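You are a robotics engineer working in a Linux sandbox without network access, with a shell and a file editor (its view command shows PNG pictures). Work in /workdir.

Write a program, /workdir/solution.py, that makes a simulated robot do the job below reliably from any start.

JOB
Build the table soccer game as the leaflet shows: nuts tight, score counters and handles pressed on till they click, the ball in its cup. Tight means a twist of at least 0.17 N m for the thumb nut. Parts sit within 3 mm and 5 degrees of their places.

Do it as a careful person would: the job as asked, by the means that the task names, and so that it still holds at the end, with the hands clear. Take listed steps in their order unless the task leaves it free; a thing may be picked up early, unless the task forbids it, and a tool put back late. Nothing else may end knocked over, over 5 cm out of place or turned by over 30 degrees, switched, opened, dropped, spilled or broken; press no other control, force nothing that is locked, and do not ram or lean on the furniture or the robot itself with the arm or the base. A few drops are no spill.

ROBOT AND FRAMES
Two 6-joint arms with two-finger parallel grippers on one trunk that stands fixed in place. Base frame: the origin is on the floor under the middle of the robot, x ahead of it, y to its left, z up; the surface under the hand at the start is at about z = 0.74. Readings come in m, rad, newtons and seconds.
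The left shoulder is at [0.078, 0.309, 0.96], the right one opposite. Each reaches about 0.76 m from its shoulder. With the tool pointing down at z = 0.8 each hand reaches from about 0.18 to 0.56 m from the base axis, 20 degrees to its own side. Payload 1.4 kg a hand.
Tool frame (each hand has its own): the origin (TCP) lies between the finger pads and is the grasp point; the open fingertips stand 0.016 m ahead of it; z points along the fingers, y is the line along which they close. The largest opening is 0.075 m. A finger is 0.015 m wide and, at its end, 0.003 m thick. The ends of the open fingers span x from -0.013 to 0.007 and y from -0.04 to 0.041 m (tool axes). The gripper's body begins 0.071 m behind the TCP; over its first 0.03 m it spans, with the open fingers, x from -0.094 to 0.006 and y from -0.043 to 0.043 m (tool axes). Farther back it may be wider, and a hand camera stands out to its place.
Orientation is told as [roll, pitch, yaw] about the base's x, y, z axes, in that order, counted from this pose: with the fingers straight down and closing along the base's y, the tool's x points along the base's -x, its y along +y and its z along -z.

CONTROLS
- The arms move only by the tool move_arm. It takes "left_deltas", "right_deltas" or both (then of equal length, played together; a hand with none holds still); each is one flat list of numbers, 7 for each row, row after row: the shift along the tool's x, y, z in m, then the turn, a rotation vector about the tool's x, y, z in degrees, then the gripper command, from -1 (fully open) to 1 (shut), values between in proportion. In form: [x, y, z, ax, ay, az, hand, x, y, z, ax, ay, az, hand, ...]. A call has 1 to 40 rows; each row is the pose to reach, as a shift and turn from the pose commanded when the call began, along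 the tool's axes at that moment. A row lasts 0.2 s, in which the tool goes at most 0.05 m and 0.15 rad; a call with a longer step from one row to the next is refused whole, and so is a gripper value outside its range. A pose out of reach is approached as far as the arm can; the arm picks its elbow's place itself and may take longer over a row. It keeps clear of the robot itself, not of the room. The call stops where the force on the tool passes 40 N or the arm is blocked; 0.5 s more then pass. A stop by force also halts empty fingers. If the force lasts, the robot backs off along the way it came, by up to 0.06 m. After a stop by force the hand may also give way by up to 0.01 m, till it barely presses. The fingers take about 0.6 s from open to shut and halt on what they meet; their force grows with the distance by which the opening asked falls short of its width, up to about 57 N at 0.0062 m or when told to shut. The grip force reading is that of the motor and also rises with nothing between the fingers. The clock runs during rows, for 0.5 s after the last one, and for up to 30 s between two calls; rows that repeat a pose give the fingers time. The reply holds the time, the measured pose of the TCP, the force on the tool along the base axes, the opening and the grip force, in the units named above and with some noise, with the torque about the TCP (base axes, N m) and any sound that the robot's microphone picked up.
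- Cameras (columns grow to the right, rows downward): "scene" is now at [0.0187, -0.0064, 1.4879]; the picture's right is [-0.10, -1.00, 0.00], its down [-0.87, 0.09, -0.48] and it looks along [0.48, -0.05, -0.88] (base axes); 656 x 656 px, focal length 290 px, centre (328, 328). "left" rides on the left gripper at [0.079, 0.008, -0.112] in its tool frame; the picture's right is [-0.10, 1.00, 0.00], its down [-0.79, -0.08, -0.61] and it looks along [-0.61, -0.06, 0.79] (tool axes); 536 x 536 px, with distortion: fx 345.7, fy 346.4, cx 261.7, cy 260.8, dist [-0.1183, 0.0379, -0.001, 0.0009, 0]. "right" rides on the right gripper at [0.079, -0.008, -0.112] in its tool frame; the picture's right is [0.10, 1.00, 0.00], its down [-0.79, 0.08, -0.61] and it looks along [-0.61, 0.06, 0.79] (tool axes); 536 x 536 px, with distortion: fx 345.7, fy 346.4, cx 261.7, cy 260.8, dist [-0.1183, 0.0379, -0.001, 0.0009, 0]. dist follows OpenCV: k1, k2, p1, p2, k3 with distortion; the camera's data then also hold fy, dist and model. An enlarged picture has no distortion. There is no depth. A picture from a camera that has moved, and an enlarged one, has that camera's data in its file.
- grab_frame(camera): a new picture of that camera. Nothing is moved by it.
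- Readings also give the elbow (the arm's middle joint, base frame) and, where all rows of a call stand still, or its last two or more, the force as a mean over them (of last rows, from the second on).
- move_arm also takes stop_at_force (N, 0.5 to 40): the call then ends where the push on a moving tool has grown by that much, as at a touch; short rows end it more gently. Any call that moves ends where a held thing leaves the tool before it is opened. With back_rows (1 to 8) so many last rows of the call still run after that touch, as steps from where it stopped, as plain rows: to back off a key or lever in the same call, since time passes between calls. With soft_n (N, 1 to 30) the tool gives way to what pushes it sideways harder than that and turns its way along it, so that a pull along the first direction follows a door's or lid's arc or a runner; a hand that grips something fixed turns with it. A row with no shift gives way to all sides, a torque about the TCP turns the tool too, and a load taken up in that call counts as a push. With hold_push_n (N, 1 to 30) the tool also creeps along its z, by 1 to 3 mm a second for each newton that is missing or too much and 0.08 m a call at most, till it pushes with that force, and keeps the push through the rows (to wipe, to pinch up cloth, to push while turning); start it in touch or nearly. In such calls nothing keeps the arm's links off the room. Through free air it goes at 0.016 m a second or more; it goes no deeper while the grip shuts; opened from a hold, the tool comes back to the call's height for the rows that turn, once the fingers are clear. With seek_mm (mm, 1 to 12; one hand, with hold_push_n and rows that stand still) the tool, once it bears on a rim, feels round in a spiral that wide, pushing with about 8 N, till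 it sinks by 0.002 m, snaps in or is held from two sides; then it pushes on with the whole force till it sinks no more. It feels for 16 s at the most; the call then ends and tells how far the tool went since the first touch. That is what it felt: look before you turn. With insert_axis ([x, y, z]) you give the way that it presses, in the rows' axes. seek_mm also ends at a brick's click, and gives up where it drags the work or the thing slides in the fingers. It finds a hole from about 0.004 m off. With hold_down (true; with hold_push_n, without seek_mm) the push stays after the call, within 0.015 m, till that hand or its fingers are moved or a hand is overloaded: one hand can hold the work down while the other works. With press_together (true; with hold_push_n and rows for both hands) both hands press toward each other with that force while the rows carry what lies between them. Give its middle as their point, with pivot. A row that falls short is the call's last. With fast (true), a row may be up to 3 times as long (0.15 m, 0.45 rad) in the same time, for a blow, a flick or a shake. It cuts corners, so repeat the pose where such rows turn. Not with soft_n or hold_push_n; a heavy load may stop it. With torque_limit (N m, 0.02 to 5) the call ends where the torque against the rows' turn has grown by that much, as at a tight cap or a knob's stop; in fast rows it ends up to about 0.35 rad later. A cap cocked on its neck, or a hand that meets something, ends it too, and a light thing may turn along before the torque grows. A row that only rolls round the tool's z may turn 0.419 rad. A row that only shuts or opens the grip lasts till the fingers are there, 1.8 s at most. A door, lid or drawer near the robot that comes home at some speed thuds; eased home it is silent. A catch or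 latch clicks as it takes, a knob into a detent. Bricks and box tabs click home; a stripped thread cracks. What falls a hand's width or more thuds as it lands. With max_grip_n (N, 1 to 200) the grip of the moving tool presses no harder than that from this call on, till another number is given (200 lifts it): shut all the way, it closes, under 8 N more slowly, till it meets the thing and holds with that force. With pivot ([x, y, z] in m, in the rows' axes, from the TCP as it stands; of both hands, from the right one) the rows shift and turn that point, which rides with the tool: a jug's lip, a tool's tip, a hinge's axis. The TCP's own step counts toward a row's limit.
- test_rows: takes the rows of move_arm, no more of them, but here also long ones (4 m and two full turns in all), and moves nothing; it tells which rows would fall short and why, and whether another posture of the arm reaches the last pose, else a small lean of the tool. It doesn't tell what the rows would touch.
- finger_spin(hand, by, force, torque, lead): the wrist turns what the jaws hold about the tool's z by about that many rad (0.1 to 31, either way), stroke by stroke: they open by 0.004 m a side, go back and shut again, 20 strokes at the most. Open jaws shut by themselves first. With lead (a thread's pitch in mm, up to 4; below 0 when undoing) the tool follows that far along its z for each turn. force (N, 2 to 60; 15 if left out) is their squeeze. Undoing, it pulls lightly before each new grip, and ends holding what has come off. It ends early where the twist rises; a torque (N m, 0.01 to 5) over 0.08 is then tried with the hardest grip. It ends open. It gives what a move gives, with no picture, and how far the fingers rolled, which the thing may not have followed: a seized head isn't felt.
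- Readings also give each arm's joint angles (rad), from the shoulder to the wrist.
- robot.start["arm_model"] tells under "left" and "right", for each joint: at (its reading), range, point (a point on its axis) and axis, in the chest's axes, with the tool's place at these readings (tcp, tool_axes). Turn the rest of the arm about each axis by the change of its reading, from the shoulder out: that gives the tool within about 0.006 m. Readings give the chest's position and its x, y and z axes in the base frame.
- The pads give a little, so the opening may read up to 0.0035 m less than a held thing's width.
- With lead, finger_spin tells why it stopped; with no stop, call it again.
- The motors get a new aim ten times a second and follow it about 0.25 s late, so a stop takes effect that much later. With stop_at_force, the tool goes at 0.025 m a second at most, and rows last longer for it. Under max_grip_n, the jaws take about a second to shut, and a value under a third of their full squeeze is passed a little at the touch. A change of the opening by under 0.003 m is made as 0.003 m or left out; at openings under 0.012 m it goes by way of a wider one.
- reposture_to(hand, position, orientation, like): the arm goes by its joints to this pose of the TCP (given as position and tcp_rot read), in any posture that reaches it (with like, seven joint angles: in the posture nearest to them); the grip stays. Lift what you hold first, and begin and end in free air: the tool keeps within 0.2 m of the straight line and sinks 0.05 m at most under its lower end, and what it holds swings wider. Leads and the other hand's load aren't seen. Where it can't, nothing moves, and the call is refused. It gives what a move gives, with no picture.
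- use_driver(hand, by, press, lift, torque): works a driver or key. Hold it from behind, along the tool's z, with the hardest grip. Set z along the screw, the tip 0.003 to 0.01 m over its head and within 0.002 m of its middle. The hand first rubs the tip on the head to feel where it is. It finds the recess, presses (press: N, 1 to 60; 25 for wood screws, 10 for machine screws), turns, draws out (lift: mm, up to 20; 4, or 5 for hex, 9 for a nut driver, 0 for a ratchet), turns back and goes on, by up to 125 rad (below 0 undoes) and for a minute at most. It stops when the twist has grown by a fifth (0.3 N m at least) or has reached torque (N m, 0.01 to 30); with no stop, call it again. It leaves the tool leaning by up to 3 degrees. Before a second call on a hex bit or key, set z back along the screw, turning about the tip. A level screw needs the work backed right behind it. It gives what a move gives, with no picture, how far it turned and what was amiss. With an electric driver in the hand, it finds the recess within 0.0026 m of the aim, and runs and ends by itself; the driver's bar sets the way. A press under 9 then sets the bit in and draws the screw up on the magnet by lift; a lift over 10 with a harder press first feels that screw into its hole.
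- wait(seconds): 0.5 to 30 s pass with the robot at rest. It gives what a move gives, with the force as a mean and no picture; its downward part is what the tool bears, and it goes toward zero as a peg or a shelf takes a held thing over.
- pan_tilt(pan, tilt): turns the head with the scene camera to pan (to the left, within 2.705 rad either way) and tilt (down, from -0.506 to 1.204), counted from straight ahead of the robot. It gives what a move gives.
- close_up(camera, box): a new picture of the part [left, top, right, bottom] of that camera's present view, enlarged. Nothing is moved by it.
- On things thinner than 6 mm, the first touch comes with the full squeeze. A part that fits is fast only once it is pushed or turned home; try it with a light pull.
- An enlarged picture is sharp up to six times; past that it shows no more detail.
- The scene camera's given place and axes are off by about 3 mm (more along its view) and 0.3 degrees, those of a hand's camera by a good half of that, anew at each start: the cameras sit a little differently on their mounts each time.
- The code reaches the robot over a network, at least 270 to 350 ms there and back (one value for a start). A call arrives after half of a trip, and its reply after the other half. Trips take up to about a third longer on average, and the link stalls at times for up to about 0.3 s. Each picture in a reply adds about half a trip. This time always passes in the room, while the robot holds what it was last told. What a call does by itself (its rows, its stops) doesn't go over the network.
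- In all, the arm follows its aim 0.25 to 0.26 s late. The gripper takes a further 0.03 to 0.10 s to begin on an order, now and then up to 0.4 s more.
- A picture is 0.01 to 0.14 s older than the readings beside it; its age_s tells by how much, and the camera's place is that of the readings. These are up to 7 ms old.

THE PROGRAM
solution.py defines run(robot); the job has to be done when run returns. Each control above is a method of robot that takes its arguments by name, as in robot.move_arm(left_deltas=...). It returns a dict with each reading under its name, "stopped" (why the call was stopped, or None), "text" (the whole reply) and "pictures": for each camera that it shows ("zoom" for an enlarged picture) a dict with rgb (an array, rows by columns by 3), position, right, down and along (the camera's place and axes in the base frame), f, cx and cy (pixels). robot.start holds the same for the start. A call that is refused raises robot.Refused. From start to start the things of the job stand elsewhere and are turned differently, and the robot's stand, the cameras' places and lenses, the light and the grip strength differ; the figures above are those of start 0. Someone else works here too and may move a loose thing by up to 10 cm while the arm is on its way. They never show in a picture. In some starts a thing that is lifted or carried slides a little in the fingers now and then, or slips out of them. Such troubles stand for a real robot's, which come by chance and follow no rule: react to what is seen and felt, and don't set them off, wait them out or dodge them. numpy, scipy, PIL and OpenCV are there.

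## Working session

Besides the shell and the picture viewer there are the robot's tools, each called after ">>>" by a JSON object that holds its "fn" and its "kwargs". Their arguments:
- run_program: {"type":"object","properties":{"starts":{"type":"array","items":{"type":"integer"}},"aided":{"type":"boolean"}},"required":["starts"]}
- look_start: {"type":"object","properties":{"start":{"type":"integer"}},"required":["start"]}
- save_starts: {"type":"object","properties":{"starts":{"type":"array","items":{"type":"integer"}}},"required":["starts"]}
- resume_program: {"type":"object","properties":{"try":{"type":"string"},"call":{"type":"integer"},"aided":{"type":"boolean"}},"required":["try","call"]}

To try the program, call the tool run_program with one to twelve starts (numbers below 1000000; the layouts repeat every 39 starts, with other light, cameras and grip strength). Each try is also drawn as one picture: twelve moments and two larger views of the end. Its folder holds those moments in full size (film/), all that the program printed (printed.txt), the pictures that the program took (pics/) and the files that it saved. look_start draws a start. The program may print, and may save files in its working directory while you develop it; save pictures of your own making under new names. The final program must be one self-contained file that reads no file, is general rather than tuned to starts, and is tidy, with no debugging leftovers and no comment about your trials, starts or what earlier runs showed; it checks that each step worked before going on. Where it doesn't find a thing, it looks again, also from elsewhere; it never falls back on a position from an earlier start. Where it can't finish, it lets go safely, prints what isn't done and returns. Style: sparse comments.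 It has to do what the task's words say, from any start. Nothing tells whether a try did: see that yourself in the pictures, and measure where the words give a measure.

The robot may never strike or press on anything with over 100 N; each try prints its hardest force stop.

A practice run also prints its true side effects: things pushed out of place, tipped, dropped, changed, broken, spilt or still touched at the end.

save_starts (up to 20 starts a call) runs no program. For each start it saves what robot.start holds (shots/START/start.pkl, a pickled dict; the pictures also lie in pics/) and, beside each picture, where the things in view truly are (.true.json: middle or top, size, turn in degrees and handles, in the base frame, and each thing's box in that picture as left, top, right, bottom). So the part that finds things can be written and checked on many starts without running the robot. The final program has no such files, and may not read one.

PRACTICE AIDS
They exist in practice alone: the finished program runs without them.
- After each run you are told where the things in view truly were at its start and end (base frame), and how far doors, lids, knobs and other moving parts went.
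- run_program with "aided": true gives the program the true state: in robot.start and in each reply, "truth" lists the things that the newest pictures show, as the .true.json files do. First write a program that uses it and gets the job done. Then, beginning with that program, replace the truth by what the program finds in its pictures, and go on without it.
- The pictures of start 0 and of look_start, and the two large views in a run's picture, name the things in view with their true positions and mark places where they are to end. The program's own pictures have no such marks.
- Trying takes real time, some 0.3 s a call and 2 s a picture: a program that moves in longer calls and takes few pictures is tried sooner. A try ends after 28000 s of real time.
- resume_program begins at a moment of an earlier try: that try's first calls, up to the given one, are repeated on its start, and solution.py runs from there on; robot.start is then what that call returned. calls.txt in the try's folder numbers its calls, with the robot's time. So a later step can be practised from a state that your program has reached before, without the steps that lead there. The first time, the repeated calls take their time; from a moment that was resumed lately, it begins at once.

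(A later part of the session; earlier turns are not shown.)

```bash
cd /workdir && ls && wc -l src/*.py dev/*.py
```

```text
dev
pics
runs
shots
solution.py
src
start0
    70 src/a_base.py
    48 src/a_kin.py
    87 src/b_solid.py
    74 src/c_parts.py
    65 src/c_tints.py
   116 src/c_types.py
   192 src/d_fit.py
   217 src/e_arm.py
    80 src/f_calib.py
    77 src/g_find.py
   257 src/h_scene.py
   101 src/i_plan.py
   113 src/j_hands.py
    81 src/k_job.py
    32 dev/ba.py
    57 dev/ba2.py
     6 dev/build.py
    14 dev/cal1.py
    24 dev/cal2.py
    47 dev/casefit.py
    53 dev/casefit2.py
    27 dev/ck.py
    18 dev/det.py
    18 dev/e1.py
    40 dev/e2.py
    32 dev/e3.py
    48 dev/e4.py
    53 dev/env.py
    14 dev/fric.py
    37 dev/kin0.py
    39 dev/kinfit.py
    30 dev/kinfit0.py
    13 dev/lay.py
    13 dev/mont.py
    20 dev/mosaic.py
    13 dev/p_goal.py
    24 dev/p_rod.py
    17 dev/p_small.py
    28 dev/pfit.py
     7 dev/pm.py
    43 dev/rec.py
    17 dev/recal.py
     6 dev/rp.py
    13 dev/sights.py
    12 dev/t.py
     7 dev/vm.py
    19 dev/vt.py
    42 dev/x0.py
    31 dev/x1.py
    18 dev/x2.py
     3 dev/x3.py
    18 dev/x4.py
  2531 total
```

```bash
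cd /workdir && cat src/a_base.py src/a_kin.py src/b_solid.py
```

```text
"""Builds the table soccer game with two arms, guided by the hand cameras."""
import functools
import itertools

import cv2
import numpy as np
from scipy.spatial.transform import Rotation

MM = 1e-3
TABLE = 0.74
X, Y, Z = np.eye(3)
DOWN = np.diag([-1.0, 1.0, -1.0])
norm = np.linalg.norm
rad = np.radians


# ---------------------------------------------------------------- frames

def turn(w):
    return cv2.Rodrigues(np.asarray(w, float))[0]


def rotvec(R):
    return Rotation.from_matrix(R).as_rotvec()


def frame(p=(0, 0, 0), R=None):
    T = np.eye(4)
    T[:3, 3] = p
    if R is not None:
        T[:3, :3] = R
    return T


def flat(x, y, yaw, z=TABLE):
    return frame((x, y, z), turn(Z * yaw))


def inv(T):
    return frame(-T[:3, :3].T @ T[:3, 3], T[:3, :3].T)


def put(T, P):
    return np.asarray(P, float) @ T[:3, :3].T + T[:3, 3]


def shifted(T, d):
    return frame(T[:3, 3] + d, T[:3, :3])


def nudge(T, v):
    return T @ frame(v[:3], turn(v[3:]))


def gap(A, B):
    """The shift and turn, in A's axes, that lead from A to B."""
    D = inv(A) @ B
    return np.r_[D[:3, 3], rotvec(D[:3, :3])]


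def yaw_of(T):
    return np.arctan2(T[1, 0], T[0, 0])


def wrap(a):
    return (a + np.pi) % (2 * np.pi) - np.pi


def unit(v):
    return v / np.maximum(norm(v, axis=-1, keepdims=True), 1e-12)


# ---------------------------------------------------------------- arm geometry

BASE = {"left": np.array([0.06, 0.3, 0.96]), "right": np.array([0.06, -0.3, 0.96])}
SHOULDER, UPPER, FORE, BEND, WRIST = 0.02, 0.264, 0.2522, 0.24, 0.0738
HAND = np.array([0.0443, 0.0, 0.1664])
LOW = np.array([-2.5, -1.53, BEND, -1.535, -1.535, -2.059])
HIGH = np.array([2.5, 2.05, 3.05, 1.535, 1.535, 2.059])


def joints(side, T):
    """Joint angles for tool poses; the elbow's falls below its limit where they are out of reach."""
    R = T[..., :3, :3]
    d = T[..., :3, 3] - R @ HAND - BASE[side]
    a = np.arctan2(d[..., 1], d[..., 0])
    ca, sa = np.cos(a)[..., None], np.sin(a)[..., None]
    R = R @ DOWN
    m0, m1, m2 = ca * R[..., 0, :] + sa * R[..., 1, :], ca * R[..., 1, :] - sa * R[..., 0, :], R[..., 2, :]
    pitch = np.arctan2(m0[..., 2], m2[..., 2])
    r = np.hypot(d[..., 0], d[..., 1]) - SHOULDER + WRIST * np.sin(pitch)
    z = d[..., 2] + WRIST * np.cos(pitch)
    k = (r * r + z * z - UPPER ** 2 - FORE ** 2) / (2 * UPPER * FORE)
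    e = np.arccos(np.clip(k, -1, 1))
    lift = np.arctan2(r, z) - np.arctan2(FORE * np.sin(e), UPPER + FORE * np.cos(e))
    return np.stack([a, lift, e + BEND - np.maximum(k - 1, 0), np.pi + pitch - lift - e - BEND,
                     -np.arcsin(np.clip(m1[..., 2], -1, 1)), np.arctan2(m1[..., 0], m1[..., 1])], -1)


def links(side, q):
    """The joints' axes and places, and the tool's pose."""
    A = turn(Z * q[0])
    out, across = A[:, 0], A[:, 1]
    shoulder = BASE[side] + SHOULDER * out
    elbow = shoulder + UPPER * (np.sin(q[1]) * out + np.cos(q[1]) * Z)
    fore = q[1] + q[2] - BEND
    wrist = elbow + FORE * (np.sin(fore) * out + np.cos(fore) * Z)
    P = A @ turn(Y * (q[1] + q[2] + q[3] - np.pi))
    centre = wrist - WRIST * P[:, 2]
    R = P @ turn(X * q[4]) @ turn(Z * q[5]) @ DOWN
    axes = np.array([Z, across, across, across, P[:, 0], -R[:, 2]])
    return axes, np.array([BASE[side], shoulder, elbow, wrist, centre, centre]), frame(centre + R @ HAND, R)


def weight_torques(axes, at, T):
    masses = [(1, 1.2, (at[1] + at[2]) / 2), (2, 1.0, (at[2] + at[3]) / 2), (3, 0.8, (at[3] + at[4]) / 2),
              (5, 0.8, put(T, (-0.04, 0, -0.11)))]
    return sum(np.sum(np.cross(p - at, -9.8 * m * Z) * axes, 1) * (np.arange(6) <= i) for i, m, p in masses)


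# ---------------------------------------------------------------- solid models (dimensions in mm)

def box(x0, x1, y0, y1, z0, z1):
    return np.array([[(x0, y0, z), (x1, y0, z), (x1, y1, z), (x0, y1, z)] for z in (z0, z1)], float)


def lathe(profile, at=(0, 0, 0), axis=2, sides=16):
    """A convex body of revolution from (height, radius) pairs."""
    a = (np.arange(sides) + 0.5) * 2 * np.pi / sides
    rings = np.array([np.c_[r * np.cos(a), r * np.sin(a), np.full(sides, h)] for h, r in profile])
    return np.roll(rings, axis - 2, axis=2) + at


def circle(r, at=(0, 0, 0), axis=2, sides=24):
    ring = lathe([(0, r)], at, axis, sides)[0]
    return list(zip(ring, np.roll(ring, -1, 0)))


def outline(*corners):
    return list(zip(corners[:-1], corners[1:]))


class Body:
    """Convex solids, with sample points on their edges and on marks drawn on them."""

    def __init__(self, solids, marks=(), stripes=(), step=4.0):
        self.solids = [np.asarray(s, float) * MM for s in solids]
        planes, self.first, edges = [], [], []
        for s in self.solids:
            mid, nxt = s.mean((0, 1)), np.roll(s, -1, 1)
            side = unit(np.cross(nxt[1:] - s[:-1], s[1:] - nxt[:-1]))
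            side *= np.sign(np.sum(side * (s[:-1] + nxt[1:] - 2 * mid), -1))[..., None]
            caps = [unit(np.cross(r[1] - r[0], r[2] - r[0])) for r in (s[0], s[-1])]
            caps = [n * np.sign(n @ (r[0] - mid)) for n, r in zip(caps, (s[0], s[-1]))]
            normals = np.r_[side.reshape(-1, 3), caps]
            self.first.append(sum(map(len, planes)))
            planes.append(np.c_[normals, -(s.reshape(-1, 3) @ normals.T).max(0)])
            bands = [np.tile(caps[0], (s.shape[1], 1)), *side, np.tile(caps[1], (s.shape[1], 1))]
            for i, ring in enumerate(s):
                edges += zip(ring, nxt[i], bands[i], bands[i + 1], itertools.repeat(0))
                if i:
                    edges += zip(s[i - 1], ring, bands[i], np.roll(bands[i], 1, 0), itertools.repeat(0))
        self.planes = np.concatenate(planes)
        for kind, lines in ((1, marks), (2, stripes)):
            edges += [(np.array(a) * MM, np.array(b) * MM, Z, Z, kind) for a, b in lines]
        rows = []
        for a, b, n1, n2, kind in edges:
            n = int(norm(b - a) / (step * MM) + 0.613) or 1
            rows += [np.r_[a + (b - a) * (i + 0.5) / n, unit(b - a), n1, n2, kind, norm(b - a) / n]
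                     for i in range(n)]
        rows = np.array(rows)
        p, n1, n2 = rows[:, :3], rows[:, 6:9], rows[:, 9:12]
        covered = self.inside(p + (n1 - n2) * 2e-4) != self.inside(p + (n2 - n1) * 2e-4)
        buried = self.inside(p + (n1 + n2) * 2e-4)
        square = np.abs(np.sum(n1 * n2, 1)) < 0.1
        rows = rows[(rows[:, 12] > 0) | ~(buried | (covered & square))]
        self.p, self.dir, self.n1, self.n2 = (rows[:, i:i + 3] for i in (0, 3, 6, 9))
        self.kind, self.length = rows[:, 12].astype(int), rows[:, 13]
        self.sharp = np.sum(self.n1 * self.n2, 1) < 0.3
        self.corners = np.concatenate([s.reshape(-1, 3) for s in self.solids])
        self.low, self.high = self.corners.min(0), self.corners.max(0)

    def distance(self, P):
        """A lower bound of each point's distance from the body; negative inside."""
        s = P @ self.planes[:, :3].T + self.planes[:, 3]
        return np.maximum.reduceat(s, self.first, 1).min(1)

    def inside(self, P):
        return self.distance(P) < 0

    def hides(self, P, eye, grow):
        sp = (P @ self.planes[:, :3].T + (self.planes[:, 3] - grow)).astype(np.float32)
        se = (self.planes[:, :3] @ eye + self.planes[:, 3] - grow).astype(np.float32)
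        t = sp / (sp - se + 1e-12)
        enter = np.where(sp > 0, np.where(se > 0, 2, t), 0)
        leave = np.where((se > 0) & (sp <= 0), t, 1)
        return (np.maximum.reduceat(enter, self.first, 1) < np.minimum.reduceat(leave, self.first, 1)).any(1)

    def seen(self, eye):
        """The samples that form a visible edge from this eye point, and which of them are outlines."""
        v = eye - self.p
        f1, f2 = np.sum(v * self.n1, 1) > 0, np.sum(v * self.n2, 1) > 0
        i = np.flatnonzero((f1 != f2) | (self.sharp & f1) | (self.kind > 0))
        i = i[~self.hides(self.p[i], eye, -0.15 * MM)]
        return i, (f1 != f2)[i]
```

```bash
cd /workdir && cat src/c_parts.py src/c_tints.py src/c_types.py
```

```text
@functools.lru_cache(None)
def hand_at(width, camera=True):
    """Fingers, gripper body and camera in the tool's frame, at this opening."""
    solids = [box(-96, 6, -45, 45, -100, -62), box(-78, -10, -34, 34, -240, -100)]
    solids += [box(-10, 98, -24, 24, -134, -98)] * camera
    for s in (1, -1):
        def ring(z, x0, x1, thick):
            inner, outer = s * width / 2, s * (width / 2 + thick)
            return [(x0, inner, z), (x1, inner, z), (x1, outer, z), (x0, outer, z)]
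        solids += [[ring(16, -12, 2, 3), ring(-25, -52, 4, 16)],
                   [ring(-25, -52, 4, 16), ring(-48, -96, 5, 26), ring(-71, -96, 6, 26)]]
    return Body(solids, step=10)


def sphere(r, at, sides=16):
    return lathe([(r * np.sin(a), r * np.cos(a)) for a in np.linspace(-1.35, 1.35, sides // 2)], at, sides=sides)


def slotted_wall(span, slots, bottom, top):
    cuts = [-span] + [x + e * 3.8 for x in slots for e in (-1, 1)] + [span]
    return [box(-span, span, 83, 95, 0, bottom)] + [box(a, b, 83, 95, bottom, top) for a, b in zip(cuts[::2], cuts[1::2])]


def mirrored(solids, *axes):
    for axis in axes:
        solids = solids + [np.asarray(s) * (1 - 2 * np.eye(3)[axis]) for s in solids]
    return solids


SLOTS = (-100, -34, 34, 100)
CUP = (-163.8, -68)
MEN = {2: (-28, 28), 3: (-46, 0, 46)}


def case_body():
    z = 10.2
    solids = [box(-150, 150, -83, 83, 0, 10), lathe([(28, 12.8), (35.7, 12.8)], (*CUP, 0))]
    solids += mirrored(slotted_wall(150, SLOTS, 47, 54), 1)
    solids += mirrored([box(150, 172.5, -40, 40, 0, 10), box(172.5, 175.5, -40, 40, 0, 17.5)], 0)
    solids += mirrored([box(138, 150, 31, 83, 0, 54), lathe([(54, 3), (76.5, 3), (78, 2)], (132, 89, 0), sides=12),
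                        lathe([(54, 2.3), (62, 1.5)], (144, 42, 0), sides=12)], 0, 1)
    marks = circle(7.9, (*CUP, 35.7))
    stripes = outline((132, 76.7, z), (-132, 76.7, z), (-132, -76.7, z), (132, -76.7, z), (132, 76.7, z))
    stripes += [((0, -76.7, z), (0, 76.7, z))] + circle(24.4, (0, 0, z), sides=48)
    for s in (1, -1):
        stripes += outline((s * 132, 39.5, z), (s * 99.9, 39.5, z), (s * 99.9, -39.5, z), (s * 132, -39.5, z))
        marks += [((s * 138, -83, z), (s * 138, 83, z)), ((-138, s * 83, z), (138, s * 83, z))]
    return Body(solids, marks, stripes)


def goal_body():
    solids = [box(12, 15, -27.2, 27.2, 0, 40), box(-15, 12, -27.2, 27.2, 37, 40), box(-15, -12, -27.2, 27.2, 30, 37)]
    solids += mirrored([box(-15, 15, 27.2, 30, 0, 40), box(-2, 1.2, 30, 36, 0, 40)], 1)
    net = outline(*[(x, y, 40.2) for x, y in ((-9.6, 22.8), (9.6, 22.8), (9.6, -22.8), (-9.6, -22.8), (-9.6, 22.8))])
    return Body([s - [0, 0, 20] for s in solids], np.array(net) - [0, 0, 20], step=3)


def rod_solids(men):
    """The coloured solids and the others; the bare end points along y."""
    painted = [lathe([(-122, 4), (-113, 4)], axis=1, sides=12)]
    plain = [lathe([(-113, 3), (149.5, 3)], axis=1, sides=12)] + mirrored([lathe([(63, 6), (69, 6)], axis=1, sides=12)], 1)
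    for y in MEN[men]:
        painted += [box(-4.9, 4.9, y - 7.3, y + 7.3, -11.7, 6.9), sphere(5, (0, y, 13), 10),
                    box(-3.7, 3.7, y - 5.6, y + 5.6, -35.6, -30)]
        plain += [box(-3.8, 3.8, y - 5.5, y + 5.5, -30, -11.7)]
    return painted, plain


def counter_solids():
    painted = [box(-6.5, 6.5, -48, 48, 0, 9)] + mirrored([box(-4, 4, 29, 33, 9, 23)], 1)
    beads = [lathe([(y - 3, 4.5), (y - 1.5, 5.8), (y + 1.5, 5.8), (y + 3, 4.5)], (0, 0, 17), 1, 10) for y in range(-14, 15, 7)]
    return painted + beads[::2], beads[1::2]
# ---------------------------------------------------------------- colours, each from 0 to 1

WOOD = np.float32([170, 141, 109])


def above(x, level, soft):
    return np.clip((x - level) / soft + 0.5, 0, 1)


def below(x, level, soft):
    return above(level, x, soft)


def ratios(c):
    r, g, b = np.moveaxis(np.float32(c) + 6, -1, 0)
    return np.log(r / g), np.log(g / b), np.maximum(np.maximum(r, g), b) - 6


def green(c):
    rg, gb, light = ratios(c)
    return below(rg, -0.2, 0.1) * above(gb, 0.1, 0.1) * above(light, 35, 10)


def red(c):
    rg, gb, light = ratios(c)
    return above(rg, 0.65, 0.2) * above(rg - 2 * gb, 0.2, 0.2) * above(light, 55, 20)


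def blue(c):
    rg, gb, light = ratios(c)
    return below(rg + gb, -0.4, 0.2) * below(gb, -0.2, 0.1) * above(light, 45, 20)


def dark(c):
    rg, gb, light = ratios(c)
    grey = below(np.abs(rg + gb), 0.3, 0.15) * below(np.abs(rg), 0.2, 0.1)
    return np.maximum(grey * below(light, 120, 30), below(light, 40, 16) * below(np.abs(rg), 0.3, 0.1))


def white(c):
    rg, gb, light = ratios(c)
    return above(light, 115, 40) * below(np.abs(rg + gb), 0.26, 0.12) * below(np.abs(rg), 0.17, 0.08)


def brown(c):
    rg, gb, light = ratios(c)
    return above(rg - gb, 0.03, 0.07) * above(rg, 0.18, 0.08) * below(rg, 0.7, 0.2) * below(light, 148, 24)


def orange(c):
    rg, gb, light = ratios(c)
    return above(gb, 0.65, 0.25) * above(rg, 0.2, 0.1) * above(light, 120, 40)


def wood(c):
    rg, gb, light = ratios(c)
    hue = below(np.abs(rg - 0.17), 0.2, 0.05) * below(np.abs(gb - 0.24), 0.23, 0.05) * above(gb - rg, -0.06, 0.04)
    return hue * above(light, 85, 20)


def bare(raw, levelled):
    (rg, gb, light), (raw_rg, raw_gb, raw_light) = ratios(levelled), ratios(raw)
    return (np.abs(rg - 0.2) < 0.1) & (np.abs(gb - 0.28) < 0.15) & (light > 115) & (raw_rg + raw_gb > 0.23) & (raw_light > 90)




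# ---------------------------------------------------------------- kinds of things

CELL, CORNER, GRID = 0.0025, np.array([0.1, -0.7]), (300, 570)
CELLS = np.stack(np.meshgrid(*map(np.arange, GRID), indexing="ij"), -1) * CELL + CORNER
GROUND = np.dstack([CELLS, np.full(GRID, TABLE)])
HALF = {axis: turn(np.pi * v) for axis, v in zip("xyz", (X, Y, Z))}


TILTS = (-45, -35, -25, -15, -7, 0, 7, 15, 22, 28, 33)


def grasps(point, across, width, bite=4.0, cost=0.0, down=-Z, tilts=TILTS):
    """Tool poses in a body's frame that pinch it at a point, leaning away from the camera by each tilt."""
    found = []
    for y, tilt in itertools.product((across, -across), rad(tilts)):
        R = np.transpose([np.cross(y, down), y, down]) @ turn(Y * tilt)
        tip = np.array([-5 - 7 * np.clip(tilt / 0.5, -1, 1), 0, 16])
        sink = bite - (7 - abs(tip[0] + 5)) * abs(np.sin(tilt))
        found.append((frame((np.array(point) + down * sink - R @ tip) * MM, R), width * MM, cost))
    return found


def all_round(width, bite):
    return [g for a in range(0, 180, 15) for g in grasps((0, 0, 0), turn(Z * rad(a))[:, 0], width, bite)]


class Kind:
    """A body, its coloured patches, the ways it can lie and be gripped, and the turns that leave it the same."""

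    def __init__(self, name, body, patches, rests=((0, 0, 0),), twins=(), yaws=24, grips=(), squeeze=30, poises=((0, 0, 0),)):
        self.name, self.body, self.yaws, self.squeeze = name, body, yaws, squeeze
        self.patches = [(tint, body.solids if solids is None else [s * MM for s in solids]) for tint, solids in patches]
        self.tint = self.patches[0][0] if patches[0][1] is None else None
        self.twins = [np.eye(4)] + [frame(R=R) for R in twins]
        self.rests, self.poises = ([frame(Z * -(body.corners @ turn(rad(w))[2]).min(), turn(rad(w))) for w in turns]
                                   for turns in (rests, poises))
        self.radius = norm(body.corners, axis=1).max()
        grips = [g for g in grips if hand_at(round(g[1] / MM) + 1).distance(put(inv(g[0]), body.p)).min() > 0]
        self.grasps, self.widths, self.costs = (np.array([g[i] for g in grips]) for i in range(3))

    def settled(self, T):
        """The nearest pose in which it lies on the table."""
        rest = max((rest @ S for rest in self.rests for S in self.twins), key=lambda rest: rest[2, :3] @ T[2, :3])
        R = T[:3, :3] @ rest[:3, :3].T
        return flat(*T[:2, 3], np.arctan2(R[1, 0] - R[0, 1], R[0, 0] + R[1, 1])) @ rest

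    def headings(self, rest):
        up = self.rests[rest][2, :3]
        repeats = sum(np.allclose(S[:3, :3] @ up, up) for S in self.twins)
        return np.arange(max(self.yaws // repeats, 1)) * 2 * np.pi / self.yaws

    @functools.lru_cache(600)
    def stencils(self, rest, yaw):
        """For each colour: its height, and weights that favour it on the body and not beside it."""
        T, half, result = flat(0, 0, yaw, 0) @ self.rests[rest], int(self.radius / CELL) + 5, []
        for tint, solids in self.patches:
            mask, solids = np.zeros((2 * half + 1,) * 2, np.uint8), [put(T, s.reshape(-1, 3)) for s in solids]
            for s in solids:
                cv2.fillConvexPoly(mask, cv2.convexHull(np.int32((s[:, 1::-1] / CELL + half) * 8)), 1, shift=3)
            band = cv2.dilate(mask, np.ones((7, 7))) - cv2.dilate(mask, np.ones((3, 3)))
            level = 0.75 * np.median([s[:, 2].max() for s in solids]) + 0.25 * min(s[:, 2].min() for s in solids)
            result.append((tint, round(level / 0.005) * 0.005, np.float32(mask / mask.sum() - 0.8 * band / band.sum()) / len(self.patches)))
        return result


def rod_kind(team, men):
    painted, plain = rod_solids(men)
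    grips = [g for y in MEN[men] for g in grasps((0, y, 0), X, 10, 4, abs(y - 10) / 100)] + grasps((0, 120, 0), X, 6, 4, 1.2)
    return Kind(f"{team.__name__} {'attack' if men == 3 else 'defense'} rod", Body(painted + plain),
                [(team, painted)], [(0, 86, 0), (0, -86, 0)], yaws=60, grips=grips)


def counter_kind(team):
    painted, plain = counter_solids()
    grips = grasps((0, 0, 6), X, 13, 2) + grasps((0, 0, 17), Y, 66, 4.5, 0.3, X)
    grips += [g for y in (-31, 0, 31) for g in grasps((0, y, 11.5), Z, 23, 4.5, abs(y) / 100, X)]
    body = Body(painted + plain, circle(2.6, (0, 42, 9.1)) + circle(2.6, (0, -42, 9.1)), step=3)
    return Kind(f"{team.__name__} score counter", body, [(team, painted)], [(0, 90, 0), (0, 0, 0)], [HALF["z"]], 48, grips, 50,
                [(0, lean, 0) for lean in (0, 90, 7, 15)])


def rack_kinds():
    walls = mirrored(slotted_wall(90, RACKED, 42, 49), 1) + mirrored([box(31, 40, -83, 83, 0, 7)], 0)
    rods = [[[s + [x, 0, 45] for s in group] for group in rod_solids(men)] for x, men in zip(RACKED, (3, 2, 2, 3))]
    full = Body(walls + [s for rod in rods for group in rod for s in group], step=5)
    patches = [(blue, rods[0][0] + rods[1][0]), (red, rods[2][0] + rods[3][0])]
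    return Kind("rack", Body(walls), patches), Kind("rack", full, patches, yaws=60)


RACKED = (-67.5, -22.5, 22.5, 67.5)
SPUN = [turn(Z * rad(a)) for a in range(15, 360, 15)]
RACK, FULL_RACK = rack_kinds()
CASE = Kind("case", case_body(), [(green, [box(-138, 138, -83, 83, 9, 10)]), (red, [box(-132, -100, -39, 39, 9, 10)]),
                                  (blue, [box(100, 132, -39, 39, 9, 10)])], yaws=60, squeeze=57,
            grips=[g for x in (-67, 0, 67) for y in (-89, 89) for g in grasps((x, y, 30), Y, 12, 8, abs(x) / 200)])
GOAL = Kind("goal", goal_body(), [(white, None)], [(0, 0, 0), (0, 90, 0), (0, -90, 0), (180, 0, 0)],
            grips=grasps((0, 0, 12), X, 30, 6), squeeze=20)
RODS = [rod_kind(blue, 3), rod_kind(blue, 2), rod_kind(red, 2), rod_kind(red, 3)]
RAIL = Kind("side rail", Body([box(-150, 150, -9, 9, -6, 6)],
                              [e for x in (132, -132) for z in (6.05, -6.05) for e in circle(3.7, (x, 0, z))]),
            [(brown, None)], [(0, 0, 0), (90, 0, 0)], HALF.values(), 90, squeeze=57,
            grips=[g for x in (-105, -70, -35, 0, 35, 70, 105) for g in grasps((x, 0, 0), Y, 18, 4, (x / 100) ** 2)])
NUT = Kind("thumb nut", Body([lathe([(-6, 11.6), (-5, 12.3), (4.5, 12.3), (6, 11)], sides=24)],
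                             circle(3.35, (0, 0, 6.05)) + circle(3.35, (0, 0, -6.05)), step=2),
           [(dark, None)], twins=SPUN, yaws=1, grips=all_round(24.6, 3.5))
RING = Kind("ring", Body([lathe([(-5, 16.5), (5, 16.5)], sides=24)], circle(8, (0, 0, 5.05)), step=2), [(dark, None)], yaws=1)
HANDLE = Kind("handle", Body([lathe([(-31, 8.6), (-27.7, 10.84), (27.7, 10.84), (31, 8.6)], axis=1, sides=8)], step=2),
              [(dark, None)], squeeze=57, grips=grasps((0, 0, 0), X, 20, 7) + grasps((0, 0, 0), Y, 62, 7, 0.6))
COUNTERS = [counter_kind(red), counter_kind(blue)]
BALL = Kind("ball", Body([sphere(11.1, (0, 0, 0), 24)], step=2), [(orange, None)], twins=SPUN, yaws=1,
            grips=all_round(22, 5), squeeze=15)
LOOSE = {GOAL: 2, RAIL: 2, HANDLE: 4, NUT: 4, RING: 1, BALL: 1, COUNTERS[0]: 1, COUNTERS[1]: 1}
```

```bash
cd /workdir && cat src/d_fit.py src/e_arm.py
```

```text
# ---------------------------------------------------------------- fitting models to pictures

class View:
    """A picture without distortion, its camera's pose and what hides things in it.

    Its colours are scaled so that the table, seen between the known things, has one shade all over.
    """

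    def __init__(self, picture, pose, screens=(), known=()):
        self.f = picture["f"]
        self.centre = np.array([picture["cx"], picture["cy"]]) - 0.5
        self.size = np.array(picture["rgb"].shape[1::-1])
        self.pose = pose
        self.screens = [(body, inv(pose) @ T, grow) for body, T, grow in screens]
        self.open = ~self.shadow(screens)
        image = cv2.GaussianBlur(picture["rgb"].astype(np.float32), (0, 0), 0.7)
        small, free = (cv2.resize(np.float32(a), None, fx=1 / 8, fy=1 / 8, interpolation=cv2.INTER_AREA)
                       for a in (image, self.open & ~self.shadow(known)))
        likely = weight = (wood(small) * (free > 0.99))[..., None]
        blur = min(0.005 * self.f / max(pose[2, 3] - TABLE, 0.1), 25)
        for _ in range(3):
            ground = cv2.GaussianBlur(small * weight, (0, 0), blur) + 0.005 * WOOD
            ground /= cv2.GaussianBlur(weight, (0, 0), blur)[..., None] + 0.005
            weight = likely * np.exp(-np.sum((np.log((small + 6) / (ground + 6)) / 0.2) ** 2, 2, keepdims=True))
        self.image = np.uint8(np.clip(image * cv2.resize(WOOD / ground, tuple(self.size)) + 0.5, 0, 255))
        self.bare = bare(image, self.image)

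    def pixels(self, P):
        q = put(inv(self.pose), P)
        return q[..., :2] / np.maximum(q[..., 2:], 1e-3) * self.f + self.centre

    def rays(self, uv):
        d = (np.asarray(uv, float) - self.centre) / self.f
        return np.concatenate([d, np.ones_like(d[..., :1])], -1) @ self.pose[:3, :3].T

    def on_level(self, uv, z):
        d, eye = self.rays(uv), self.pose[:3, 3]
        return eye + d * ((z - eye[2]) / np.minimum(d[..., 2:], -1e-3))

    def shows(self, P, others=(), border=3):
        uv = self.pixels(P)
        ok = np.all((uv > border) & (uv < self.size - 1 - border), 1)
        for body, T, grow in [*((body, self.pose @ T, grow) for body, T, grow in self.screens), *others]:
            Ti = inv(T)
            if ok.any():
                ok[ok] = ~body.hides(put(Ti, P[ok]), put(Ti, self.pose[:3, 3]), grow)
        return ok

    def sample(self, uv):
        grid = np.float32(uv).reshape(len(uv), -1, 2)
        out = cv2.remap(self.image, grid, None, cv2.INTER_LINEAR, borderMode=cv2.BORDER_REPLICATE)
        return np.float32(out).reshape(uv.shape[:-1] + (-1,))

    def shadow(self, bodies):
        """Which pixels are covered by these bodies, each grown by its margin."""
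        mask = np.zeros(self.size[::-1], np.uint8)
        for body, T, grow in bodies:
            for solid in body.solids:
                q = put(inv(self.pose) @ T, solid.reshape(-1, 3))
                if q[:, 2].max() > 0.02:
                    uv = np.clip(q[:, :2] / np.maximum(q[:, 2:], 0.02) * self.f + self.centre, -3000, 3000)
                    hull = cv2.convexHull(np.int32(uv * 8))
                    cv2.fillConvexPoly(mask, hull, 1, shift=3)
                    if grow > 0:
                        width = 2 * grow * self.f / max(q[:, 2].mean(), 0.05)
                        cv2.polylines(mask, [hull], True, 1, int(width) + 1, shift=3)
        return mask > 0

    def from_above(self, values, level):
        """Pixel values laid out on the table's grid, as if they lay at this height."""
        lens = np.array([[self.f, 0, self.centre[0]], [0, self.f, self.centre[1]], [0, 0, 1]])
        grid = np.array([[0, CELL, CORNER[0]], [CELL, 0, CORNER[1]], [0, 0, TABLE + level], [0, 0, 1]])
        H = lens @ inv(self.pose)[:3] @ grid
        return cv2.warpPerspective(np.float32(values), H, GRID[::-1], flags=cv2.INTER_LINEAR | cv2.WARP_INVERSE_MAP)

    def sharpness(self, P):
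        """How well points on the table show: about 1 from straight above at 0.3 m, 0 if behind or far."""
        d = np.float32(P - self.pose[:3, 3])
        far = norm(d, axis=-1)
        return (d @ self.pose[:3, 2] > 0.03) * (d[..., 2] / far) ** 2 * (0.3 / np.maximum(far, 0.2)) ** 2 * (far < 0.65)


def edge_samples(view, body, T, others):
    """Visible edge samples: index, pixel, outward normal, outline flag, pixels per step of the body."""
    i, rim = body.seen(put(inv(T), view.pose[:3, 3]))
    ok = view.shows(put(T, body.p[i]), others)
    i, rim = i[ok], rim[ok]
    C = inv(view.pose) @ T
    q, d = put(C, body.p[i]), body.dir[i] @ C[:3, :3].T
    along = d[:, :2] - q[:, :2] / q[:, 2:] * d[:, 2:]
    n = unit(along)[:, ::-1] * [1, -1]
    g = np.c_[n, -np.sum(n * q[:, :2], 1) / q[:, 2]] * (view.f / q[:, 2:]) @ C[:3, :3]
    side = np.where(np.sum(g * (body.n1[i] + body.n2[i]), 1) < 0, -1, 1)[:, None]
    n, g = n * side, g * side
    span = norm(along, axis=1) * body.length[i] * view.f / q[:, 2]
    uv = q[:, :2] / q[:, 2:] * view.f + view.centre
    return i, uv, n, rim, np.c_[g, np.cross(body.p[i], g)], np.minimum(span / 6, 1)


def edge_candidates(view, uv, n, stripe, rim, reach, tint):
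    """The likeliest edge places along each normal, and their strengths from 0 to 1."""
    s = np.arange(-reach - 4, reach + 5)
    grid = uv[:, None, None] + s[:, None, None] * n[:, None, None] + \
        np.array([-1.5, 0, 1.5])[:, None] * (n[:, ::-1] * [1, -1])[:, None, None]
    patch = view.sample(grid)
    line = patch.mean(2)
    across = norm(patch[:, 4:-4, 2] - patch[:, 4:-4, 0], axis=-1) / 1.5
    strength = norm(line[:, 5:-3] - line[:, 3:-5], axis=-1)
    if stripe.any():
        pale = line[stripe].min(2)
        strength[stripe] = 1.5 * (2 * pale[:, 4:-4] - pale[:, 7:-1] - pale[:, 1:-7]
                                  - np.abs(pale[:, 7:-1] - pale[:, 1:-7]) * 0.7)
    mid, before, after = strength[:, 1:-1], strength[:, :-2], strength[:, 2:]
    place = s[5:-5] + np.clip(0.5 * (before - after) / np.minimum(before + after - 2 * mid, -1e-3), -0.5, 0.5)
    net = np.maximum(mid - across[:, 1:-1] - 5, 0) * ((mid >= before) & (mid > after))
    power = net / (net + 25)
    if tint is not None:
        own = tint(line)
        inner, outer = own[:, 3:-7], own[:, 7:-3]
        power *= np.where(rim[:, None], inner * (1 - 0.7 * outer), 0.5 * np.maximum(inner, outer))
    best = np.argsort(-power, 1)[:, :5]
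    return np.take_along_axis(place, best, 1), np.take_along_axis(power, best, 1)


class Fit:
    def __init__(self, pose, score=0.0, count=0.0, spread=None):
        self.pose, self.score, self.count = pose, score, count
        self.spread = np.eye(6) if spread is None else spread

    def doubt(self, point=(0, 0, 0)):
        """How far this point of the body may be off."""
        J = np.c_[np.eye(3), np.cross(np.eye(3), point).T]
        return np.sqrt(np.trace(J @ self.spread @ J.T))


def loose(mm, degrees):
    """A covariance of shifts and turns about a body's own axes."""
    return np.diag(np.r_[np.ones(3) * mm * MM, rad(np.ones(3) * degrees)] ** 2 + 1e-12)


def resting(T, mm, degrees, height=1.5, tilt=0.6):
    """The covariance of a body at T that may have slid and spun on the table."""
    R = np.kron(np.eye(2), T[:3, :3])
    return R.T @ loose([mm, mm, height], [tilt, tilt, degrees]) @ R


def fit(views, body, T0, spread, others=(), tint=None, rounds=3):
    """The pose near T0 at which the body's edges best meet those in the pictures."""
    root = np.linalg.cholesky(spread + 1e-14 * np.eye(6))
    rng = np.random.default_rng(1)
    z = np.zeros(6)
    for k in range(rounds):
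        T, found = nudge(T0, root @ z), []
        for view in views:
            i, uv, n, rim, J, weight = edge_samples(view, body, T, others)
            if len(i) < 6:
                continue
            J = J @ root
            reach = int(np.clip(2.5 * np.percentile(norm(J, axis=1), 80) + 3, 6, 48)) if k == 0 else 7
            weight = weight * np.where(body.kind[i] == 2, 2, 1)
            found.append((J, weight, *edge_candidates(view, uv, n, body.kind[i] == 2, rim, reach, tint)))
        if not found:
            return Fit(T0, spread=spread)
        J, weight, place, power = (np.concatenate(a) for a in zip(*found))
        place = place + (J @ z)[:, None]

        def match(zs, blur):
            d = place - (zs @ J.T)[..., None]
            return power * np.exp(-0.5 * (d / blur) ** 2), d

        def merit(zs, blur):
            return match(zs, blur)[0].max(-1) @ weight - 0.5 * np.sum(zs ** 2, -1)

        def settle(z, blurs):
            for blur in blurs:
                like, d = match(z, blur)
                like = like / (like.sum(1, keepdims=True) + 0.15) * (weight * 0.5 / blur ** 2)[:, None]
                H = J.T @ (J * like.sum(1)[:, None]) + np.eye(6)
                z = z + np.linalg.solve(H, J.T @ np.sum(like * d, 1) - z)
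            return z, H

        if k == 0:
            wide = np.clip(np.median(norm(J, axis=1)) / 3, 1.5, 5)
            zs = np.r_[[z], rng.normal(size=(250, 6)) * 1.1]
            zs = np.r_[[z], zs[np.argsort(-merit(zs, wide))[:5]]]
            zs = np.array([settle(s, np.geomspace(wide, 1, 9))[0] for s in zs])
            z = zs[np.argmax(merit(zs, 1.2))]
        z, H = settle(z, (1.5, 1.0, 0.8, 0.7, 0.7))
    hit = np.minimum(match(z, 1.2)[0].max(1) / 0.4, 1)
    return Fit(nudge(T0, root @ z), hit @ weight / weight.sum(), hit @ weight, root @ np.linalg.inv(H) @ root.T)


# ---------------------------------------------------------------- moving an arm

STIFFNESS = np.array([80.0, 80.0, 80.0, 10.0, 10.0, 10.0])
FRICTION = rad([[0.28, 0.6, 0.55, 0.3, 0.3, 0.3], [-0.28, -0.9, -0.6, -0.4, -0.3, -0.3]])
SAG = rad([0, 0.05, 0.05, 0.38, 0.38, 0.38])
USUAL = np.r_[np.zeros(13), rad(-0.85), -0.002, -0.002]
OPEN = 0.075
PAD = np.array([-0.005, 0, 0.012])
LIMB = Body([box(-45, 300, -50, 50, -50, 80)], step=100)


def camera_pose(picture):
    u, _, v = np.linalg.svd(np.array([picture["right"], picture["down"], picture["along"]]).T)
    return frame(picture["position"], u @ v)


def roomy(side, T):
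    """Whether the hand and its camera keep away from the robot's own body."""
    points = T @ np.array([[0, 0.09, -0.0443], [0, 0, 0], [0, -0.115, -0.17], [1, 1, 1]])
    x, y = points[..., 0, :], points[..., 1, :]
    return np.all((np.hypot(x - BASE[side][0], y - BASE[side][1]) > 0.15) & (x > 0.15), -1)


class Arm:
    """One arm. Poses are true ones; q holds joint readings, and aim the joint angles last commanded.

    errors: six joint offsets, the camera's shift and turn, the base's tilt and height, the wrist's offset.
    """

    def __init__(self, robot, side):
        self.robot, self.side = robot, side
        self.errors = USUAL
        self.friction = FRICTION.copy()
        self.opening = OPEN
        self.lens = robot.start["pictures"][side]
        self.read(robot.start)
        self.aim, self.exact = self.q, False
        self.mount = inv(links(side, self.q)[2]) @ camera_pose(self.lens)

    def read(self, reply):
        R = Rotation.from_euler("xyz", reply[self.side + "_tcp_rot"]).as_matrix() @ DOWN
        self.q = joints(self.side, frame(reply[self.side + "_position"], R))
        self.width = reply[self.side + "_grip_width"]
        self.reply = reply

    def bend(self, q):
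        return self.errors[:6] + SAG * weight_torques(*links(self.side, q))

    @property
    def footing(self):
        return frame(BASE[self.side] + Z * self.errors[14], turn([*self.errors[12:14], 0])) @ frame(-BASE[self.side])

    def pose_at(self, q):
        axes, _, T = links(self.side, q + self.bend(q))
        return self.footing @ shifted(T, axes[4] * self.errors[15])

    def reading_for(self, T):
        T = inv(self.footing) @ T
        axes = links(self.side, joints(self.side, T))[0]
        q = joints(self.side, shifted(T, -axes[4] * self.errors[15]))
        return q - self.bend(q - self.errors[:6])

    def slack(self, T):
        """How far the nearest joint stays from its limit, in rad."""
        q = joints(self.side, inv(self.footing) @ T)
        straight = q[..., 2] - BEND - max(self.errors[2], 0)
        q = q - self.errors[:6]
        room = np.minimum(q - LOW, HIGH - q)
        room[..., 2] = np.minimum(0.4 * (straight - 0.1), HIGH[2] - q[..., 2])
        return room.min(-1)

    @property
    def pose(self):
        return self.pose_at(self.q)

    @property
    def eye(self):
        return nudge(self.mount, self.errors[6:12])

    @property
    def hand(self):
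        return hand_at(round(self.width / MM))

    def paced(self, path, pace=1.0):
        """Rows along a joint path that start and end gently."""
        poses = [links(self.side, q)[2] for q in path]
        steps = np.array([gap(a, b) for a, b in zip(poses, poses[1:])])
        cost = np.max([norm(steps[:, :3], axis=1) / 0.04, norm(steps[:, 3:], axis=1) / 0.115,
                       np.abs(np.diff(path, axis=0)).max(1) / 0.16], 0)
        s = np.r_[0, np.cumsum(cost / pace + 1e-9)]
        for n in itertools.count(2):
            speed = np.minimum(1, np.minimum(np.arange(1, n + 1) * 0.45, (np.arange(n, 0, -1) - 0.55) * 0.4))
            if speed.sum() >= s[-1]:
                at = np.cumsum(speed) * s[-1] / speed.sum()
                return list(np.array([np.interp(at, s, joint) for joint in np.transpose(path)]).T)

    def line(self, A, B, pace=1.0):
        step = np.r_[B[:3, 3] - A[:3, 3], rotvec(A[:3, :3].T @ B[:3, :3])]
        n = 2 + int(norm(step[:3]) / 0.02 + norm(step[3:]) / 0.1)
        return self.paced([self.reading_for(frame(A[:3, 3] + t * step[:3], A[:3, :3] @ turn(t * step[3:])))
                           for t in np.linspace(0, 1, n)], pace)

    def leading(self, path):
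        """Commands that run ahead of a path by what friction holds each joint back."""
        last, ahead, aims = self.q, np.clip(self.aim - self.q, *self.friction[::-1] * 1.3), []
        for q in path:
            moving = np.abs(q - last) > rad(0.04)
            ahead = np.where(moving, np.where(q > last, *self.friction), ahead)
            last = np.where(moving, q, last)
            aims.append(last + ahead)
        return aims

    def rows(self, aims):
        start = links(self.side, self.aim)[2]
        steps = np.array([gap(start, links(self.side, q)[2]) for q in aims])
        grip = np.full(len(aims), np.clip(1 - 2 * self.opening / OPEN, -1, 1))
        return np.c_[steps[:, :3], np.degrees(steps[:, 3:]), grip].ravel().tolist()

    def send(self, aims, **options):
        for i in range(0, len(aims), 40):
            self.read(self.robot.move_arm(**{self.side + "_deltas": self.rows(aims[i:i + 40])}, **options))
            self.aim = aims[i:i + 40][-1]
            if self.reply["stopped"] or "out of reach" in self.reply["text"]:
                self.aim, self.exact = self.q, False
                return False
        return True

    def anchor(self):
        """Makes the commanded pose known again after a move that was cut short."""
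        T = links(self.side, self.q)[2]
        try:
            reply = self.robot.reposture_to(
                hand=self.side, position=T[:3, 3].tolist(), like=self.reply[self.side + "_joint angles"],
                orientation=Rotation.from_matrix(T[:3, :3] @ DOWN).as_euler("xyz").tolist())
        except self.robot.Refused:
            return
        self.aim, self.exact = self.q, True
        self.read(reply)

    def effort(self, q, force):
        """How far the commands must lie beyond a posture for the fingertips to exert this force."""
        axes, at, T = links(self.side, q + self.bend(q))
        return np.sum(np.cross(put(T, PAD) - at, force) * axes, 1) / STIFFNESS

    def follow(self, path, rest=1, free=True, **options):
        before = ([self.q] * 3 + path)[-4]
        aims = self.leading(path)
        done = self.send(aims + aims[-1:] * rest, **options)
        if done and free and rest:
            slid = path[-1] - before
            for way, sign in enumerate((1, -1)):
                seen = (sign * slid > rad(0.15)) & (sign * slid < rad(2.5))
                lag = FRICTION[way] + np.clip(self.aim - self.q - FRICTION[way], -rad(0.6), rad(0.6))
                self.friction[way] += 0.3 * seen * (lag - self.friction[way])
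        return done

    def ramp(self, aim, rows=3, **options):
        """Shifts the commands evenly, in at least so many rows."""
        rows = max(rows, int(np.abs(aim - self.aim).max() / 0.04) + 1)
        return self.send(list(np.linspace(self.aim, aim, rows + 1)[1:]), **options)

    def relax(self):
        self.ramp(self.q, 2)

    def glide(self, T, pace=1.0, **options):
        return self.follow(self.line(self.pose, T, pace), **options)

    def grip(self, opening, **options):
        self.opening = opening
        return self.send([self.aim], **options)

    def lifted(self, T, rise):
        """This pose raised, and drawn toward the shoulder as far as the reach demands."""
        T = shifted(T, Z * rise)
        for _ in range(20):
            q = self.reading_for(T)
            if q[2] - BEND > 0.15 and q[3] < HIGH[3] - 0.02:
                break
            T = shifted(T, unit((BASE[self.side] - put(T, -HAND)) * [1, 1, 0]) * 0.004)
        return T

    def bulk(self):
        """The bodies that make up this arm where it stands."""
        axes, at, T = links(self.side, self.q + self.bend(self.q))
        limbs = [frame(a, np.transpose([unit(b - a), axes[1], np.cross(unit(b - a), axes[1])]))
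                 for a, b in (at[1:3], at[2:4])]
        return [(self.hand, T, 8 * MM)] + [(LIMB, L, 8 * MM) for L in limbs]

    def snap(self, points=None, margin=12):
        """An enlarged picture that takes in these points, or the whole view."""
        lens, size = self.lens, len(self.lens["rgb"])
        middle, half = np.full(2, size / 2), size / 2
        if points is not None:
            q = put(inv(self.pose @ self.eye), points)
            xy = np.clip(q[:, :2] / np.maximum(q[:, 2:], 0.01), -1, 1)
            r2 = np.sum(xy ** 2, 1, keepdims=True)
            uv = xy * (1 + lens["dist"][0] * r2 + lens["dist"][1] * r2 ** 2) * lens["f"] + [lens["cx"], lens["cy"]]
            low, high = np.clip(uv.min(0) - margin, 0, size), np.clip(uv.max(0) + margin, 0, size)
            half = max((high - low).max() / 2, size / 10)
            middle = np.clip((low + high) / 2, half, size - half)
        box = np.clip(np.r_[middle - half, middle + half], 0, size).round().tolist()
        picture = self.robot.close_up(camera=self.side, box=box)["pictures"]["zoom"]
        self.q = joints(self.side, camera_pose(picture) @ inv(self.mount))
        return picture

    def viewpoints(self, target, distance, slants=(0, 15, 30, 45, 55), yaws=range(-180, 180, 15)):
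        """Tool poses from which the camera sees a point clear of the fingers, the handiest first."""
        ray = np.array([-np.sin(rad(18)), 0, np.cos(rad(18))])
        R = np.array([turn(Z * rad(yaw)) @ turn(Y * rad(18 - slant)) @ DOWN for slant in slants for yaw in yaws])
        T = np.tile(np.eye(4), (len(R), 1, 1))
        T[:, :3, :3], T[:, :3, 3] = R, target - R @ (ray * distance + self.mount[:3, 3])
        cost = norm((joints(self.side, T) - self.q) * [1.5, 1, 1, 1, 1, 1], axis=1)
        cost += np.repeat(slants, len(yaws)) / 25
        T = T[np.argsort(cost)]
        return T[(self.slack(T) > 0.08) & roomy(self.side, T)]
```

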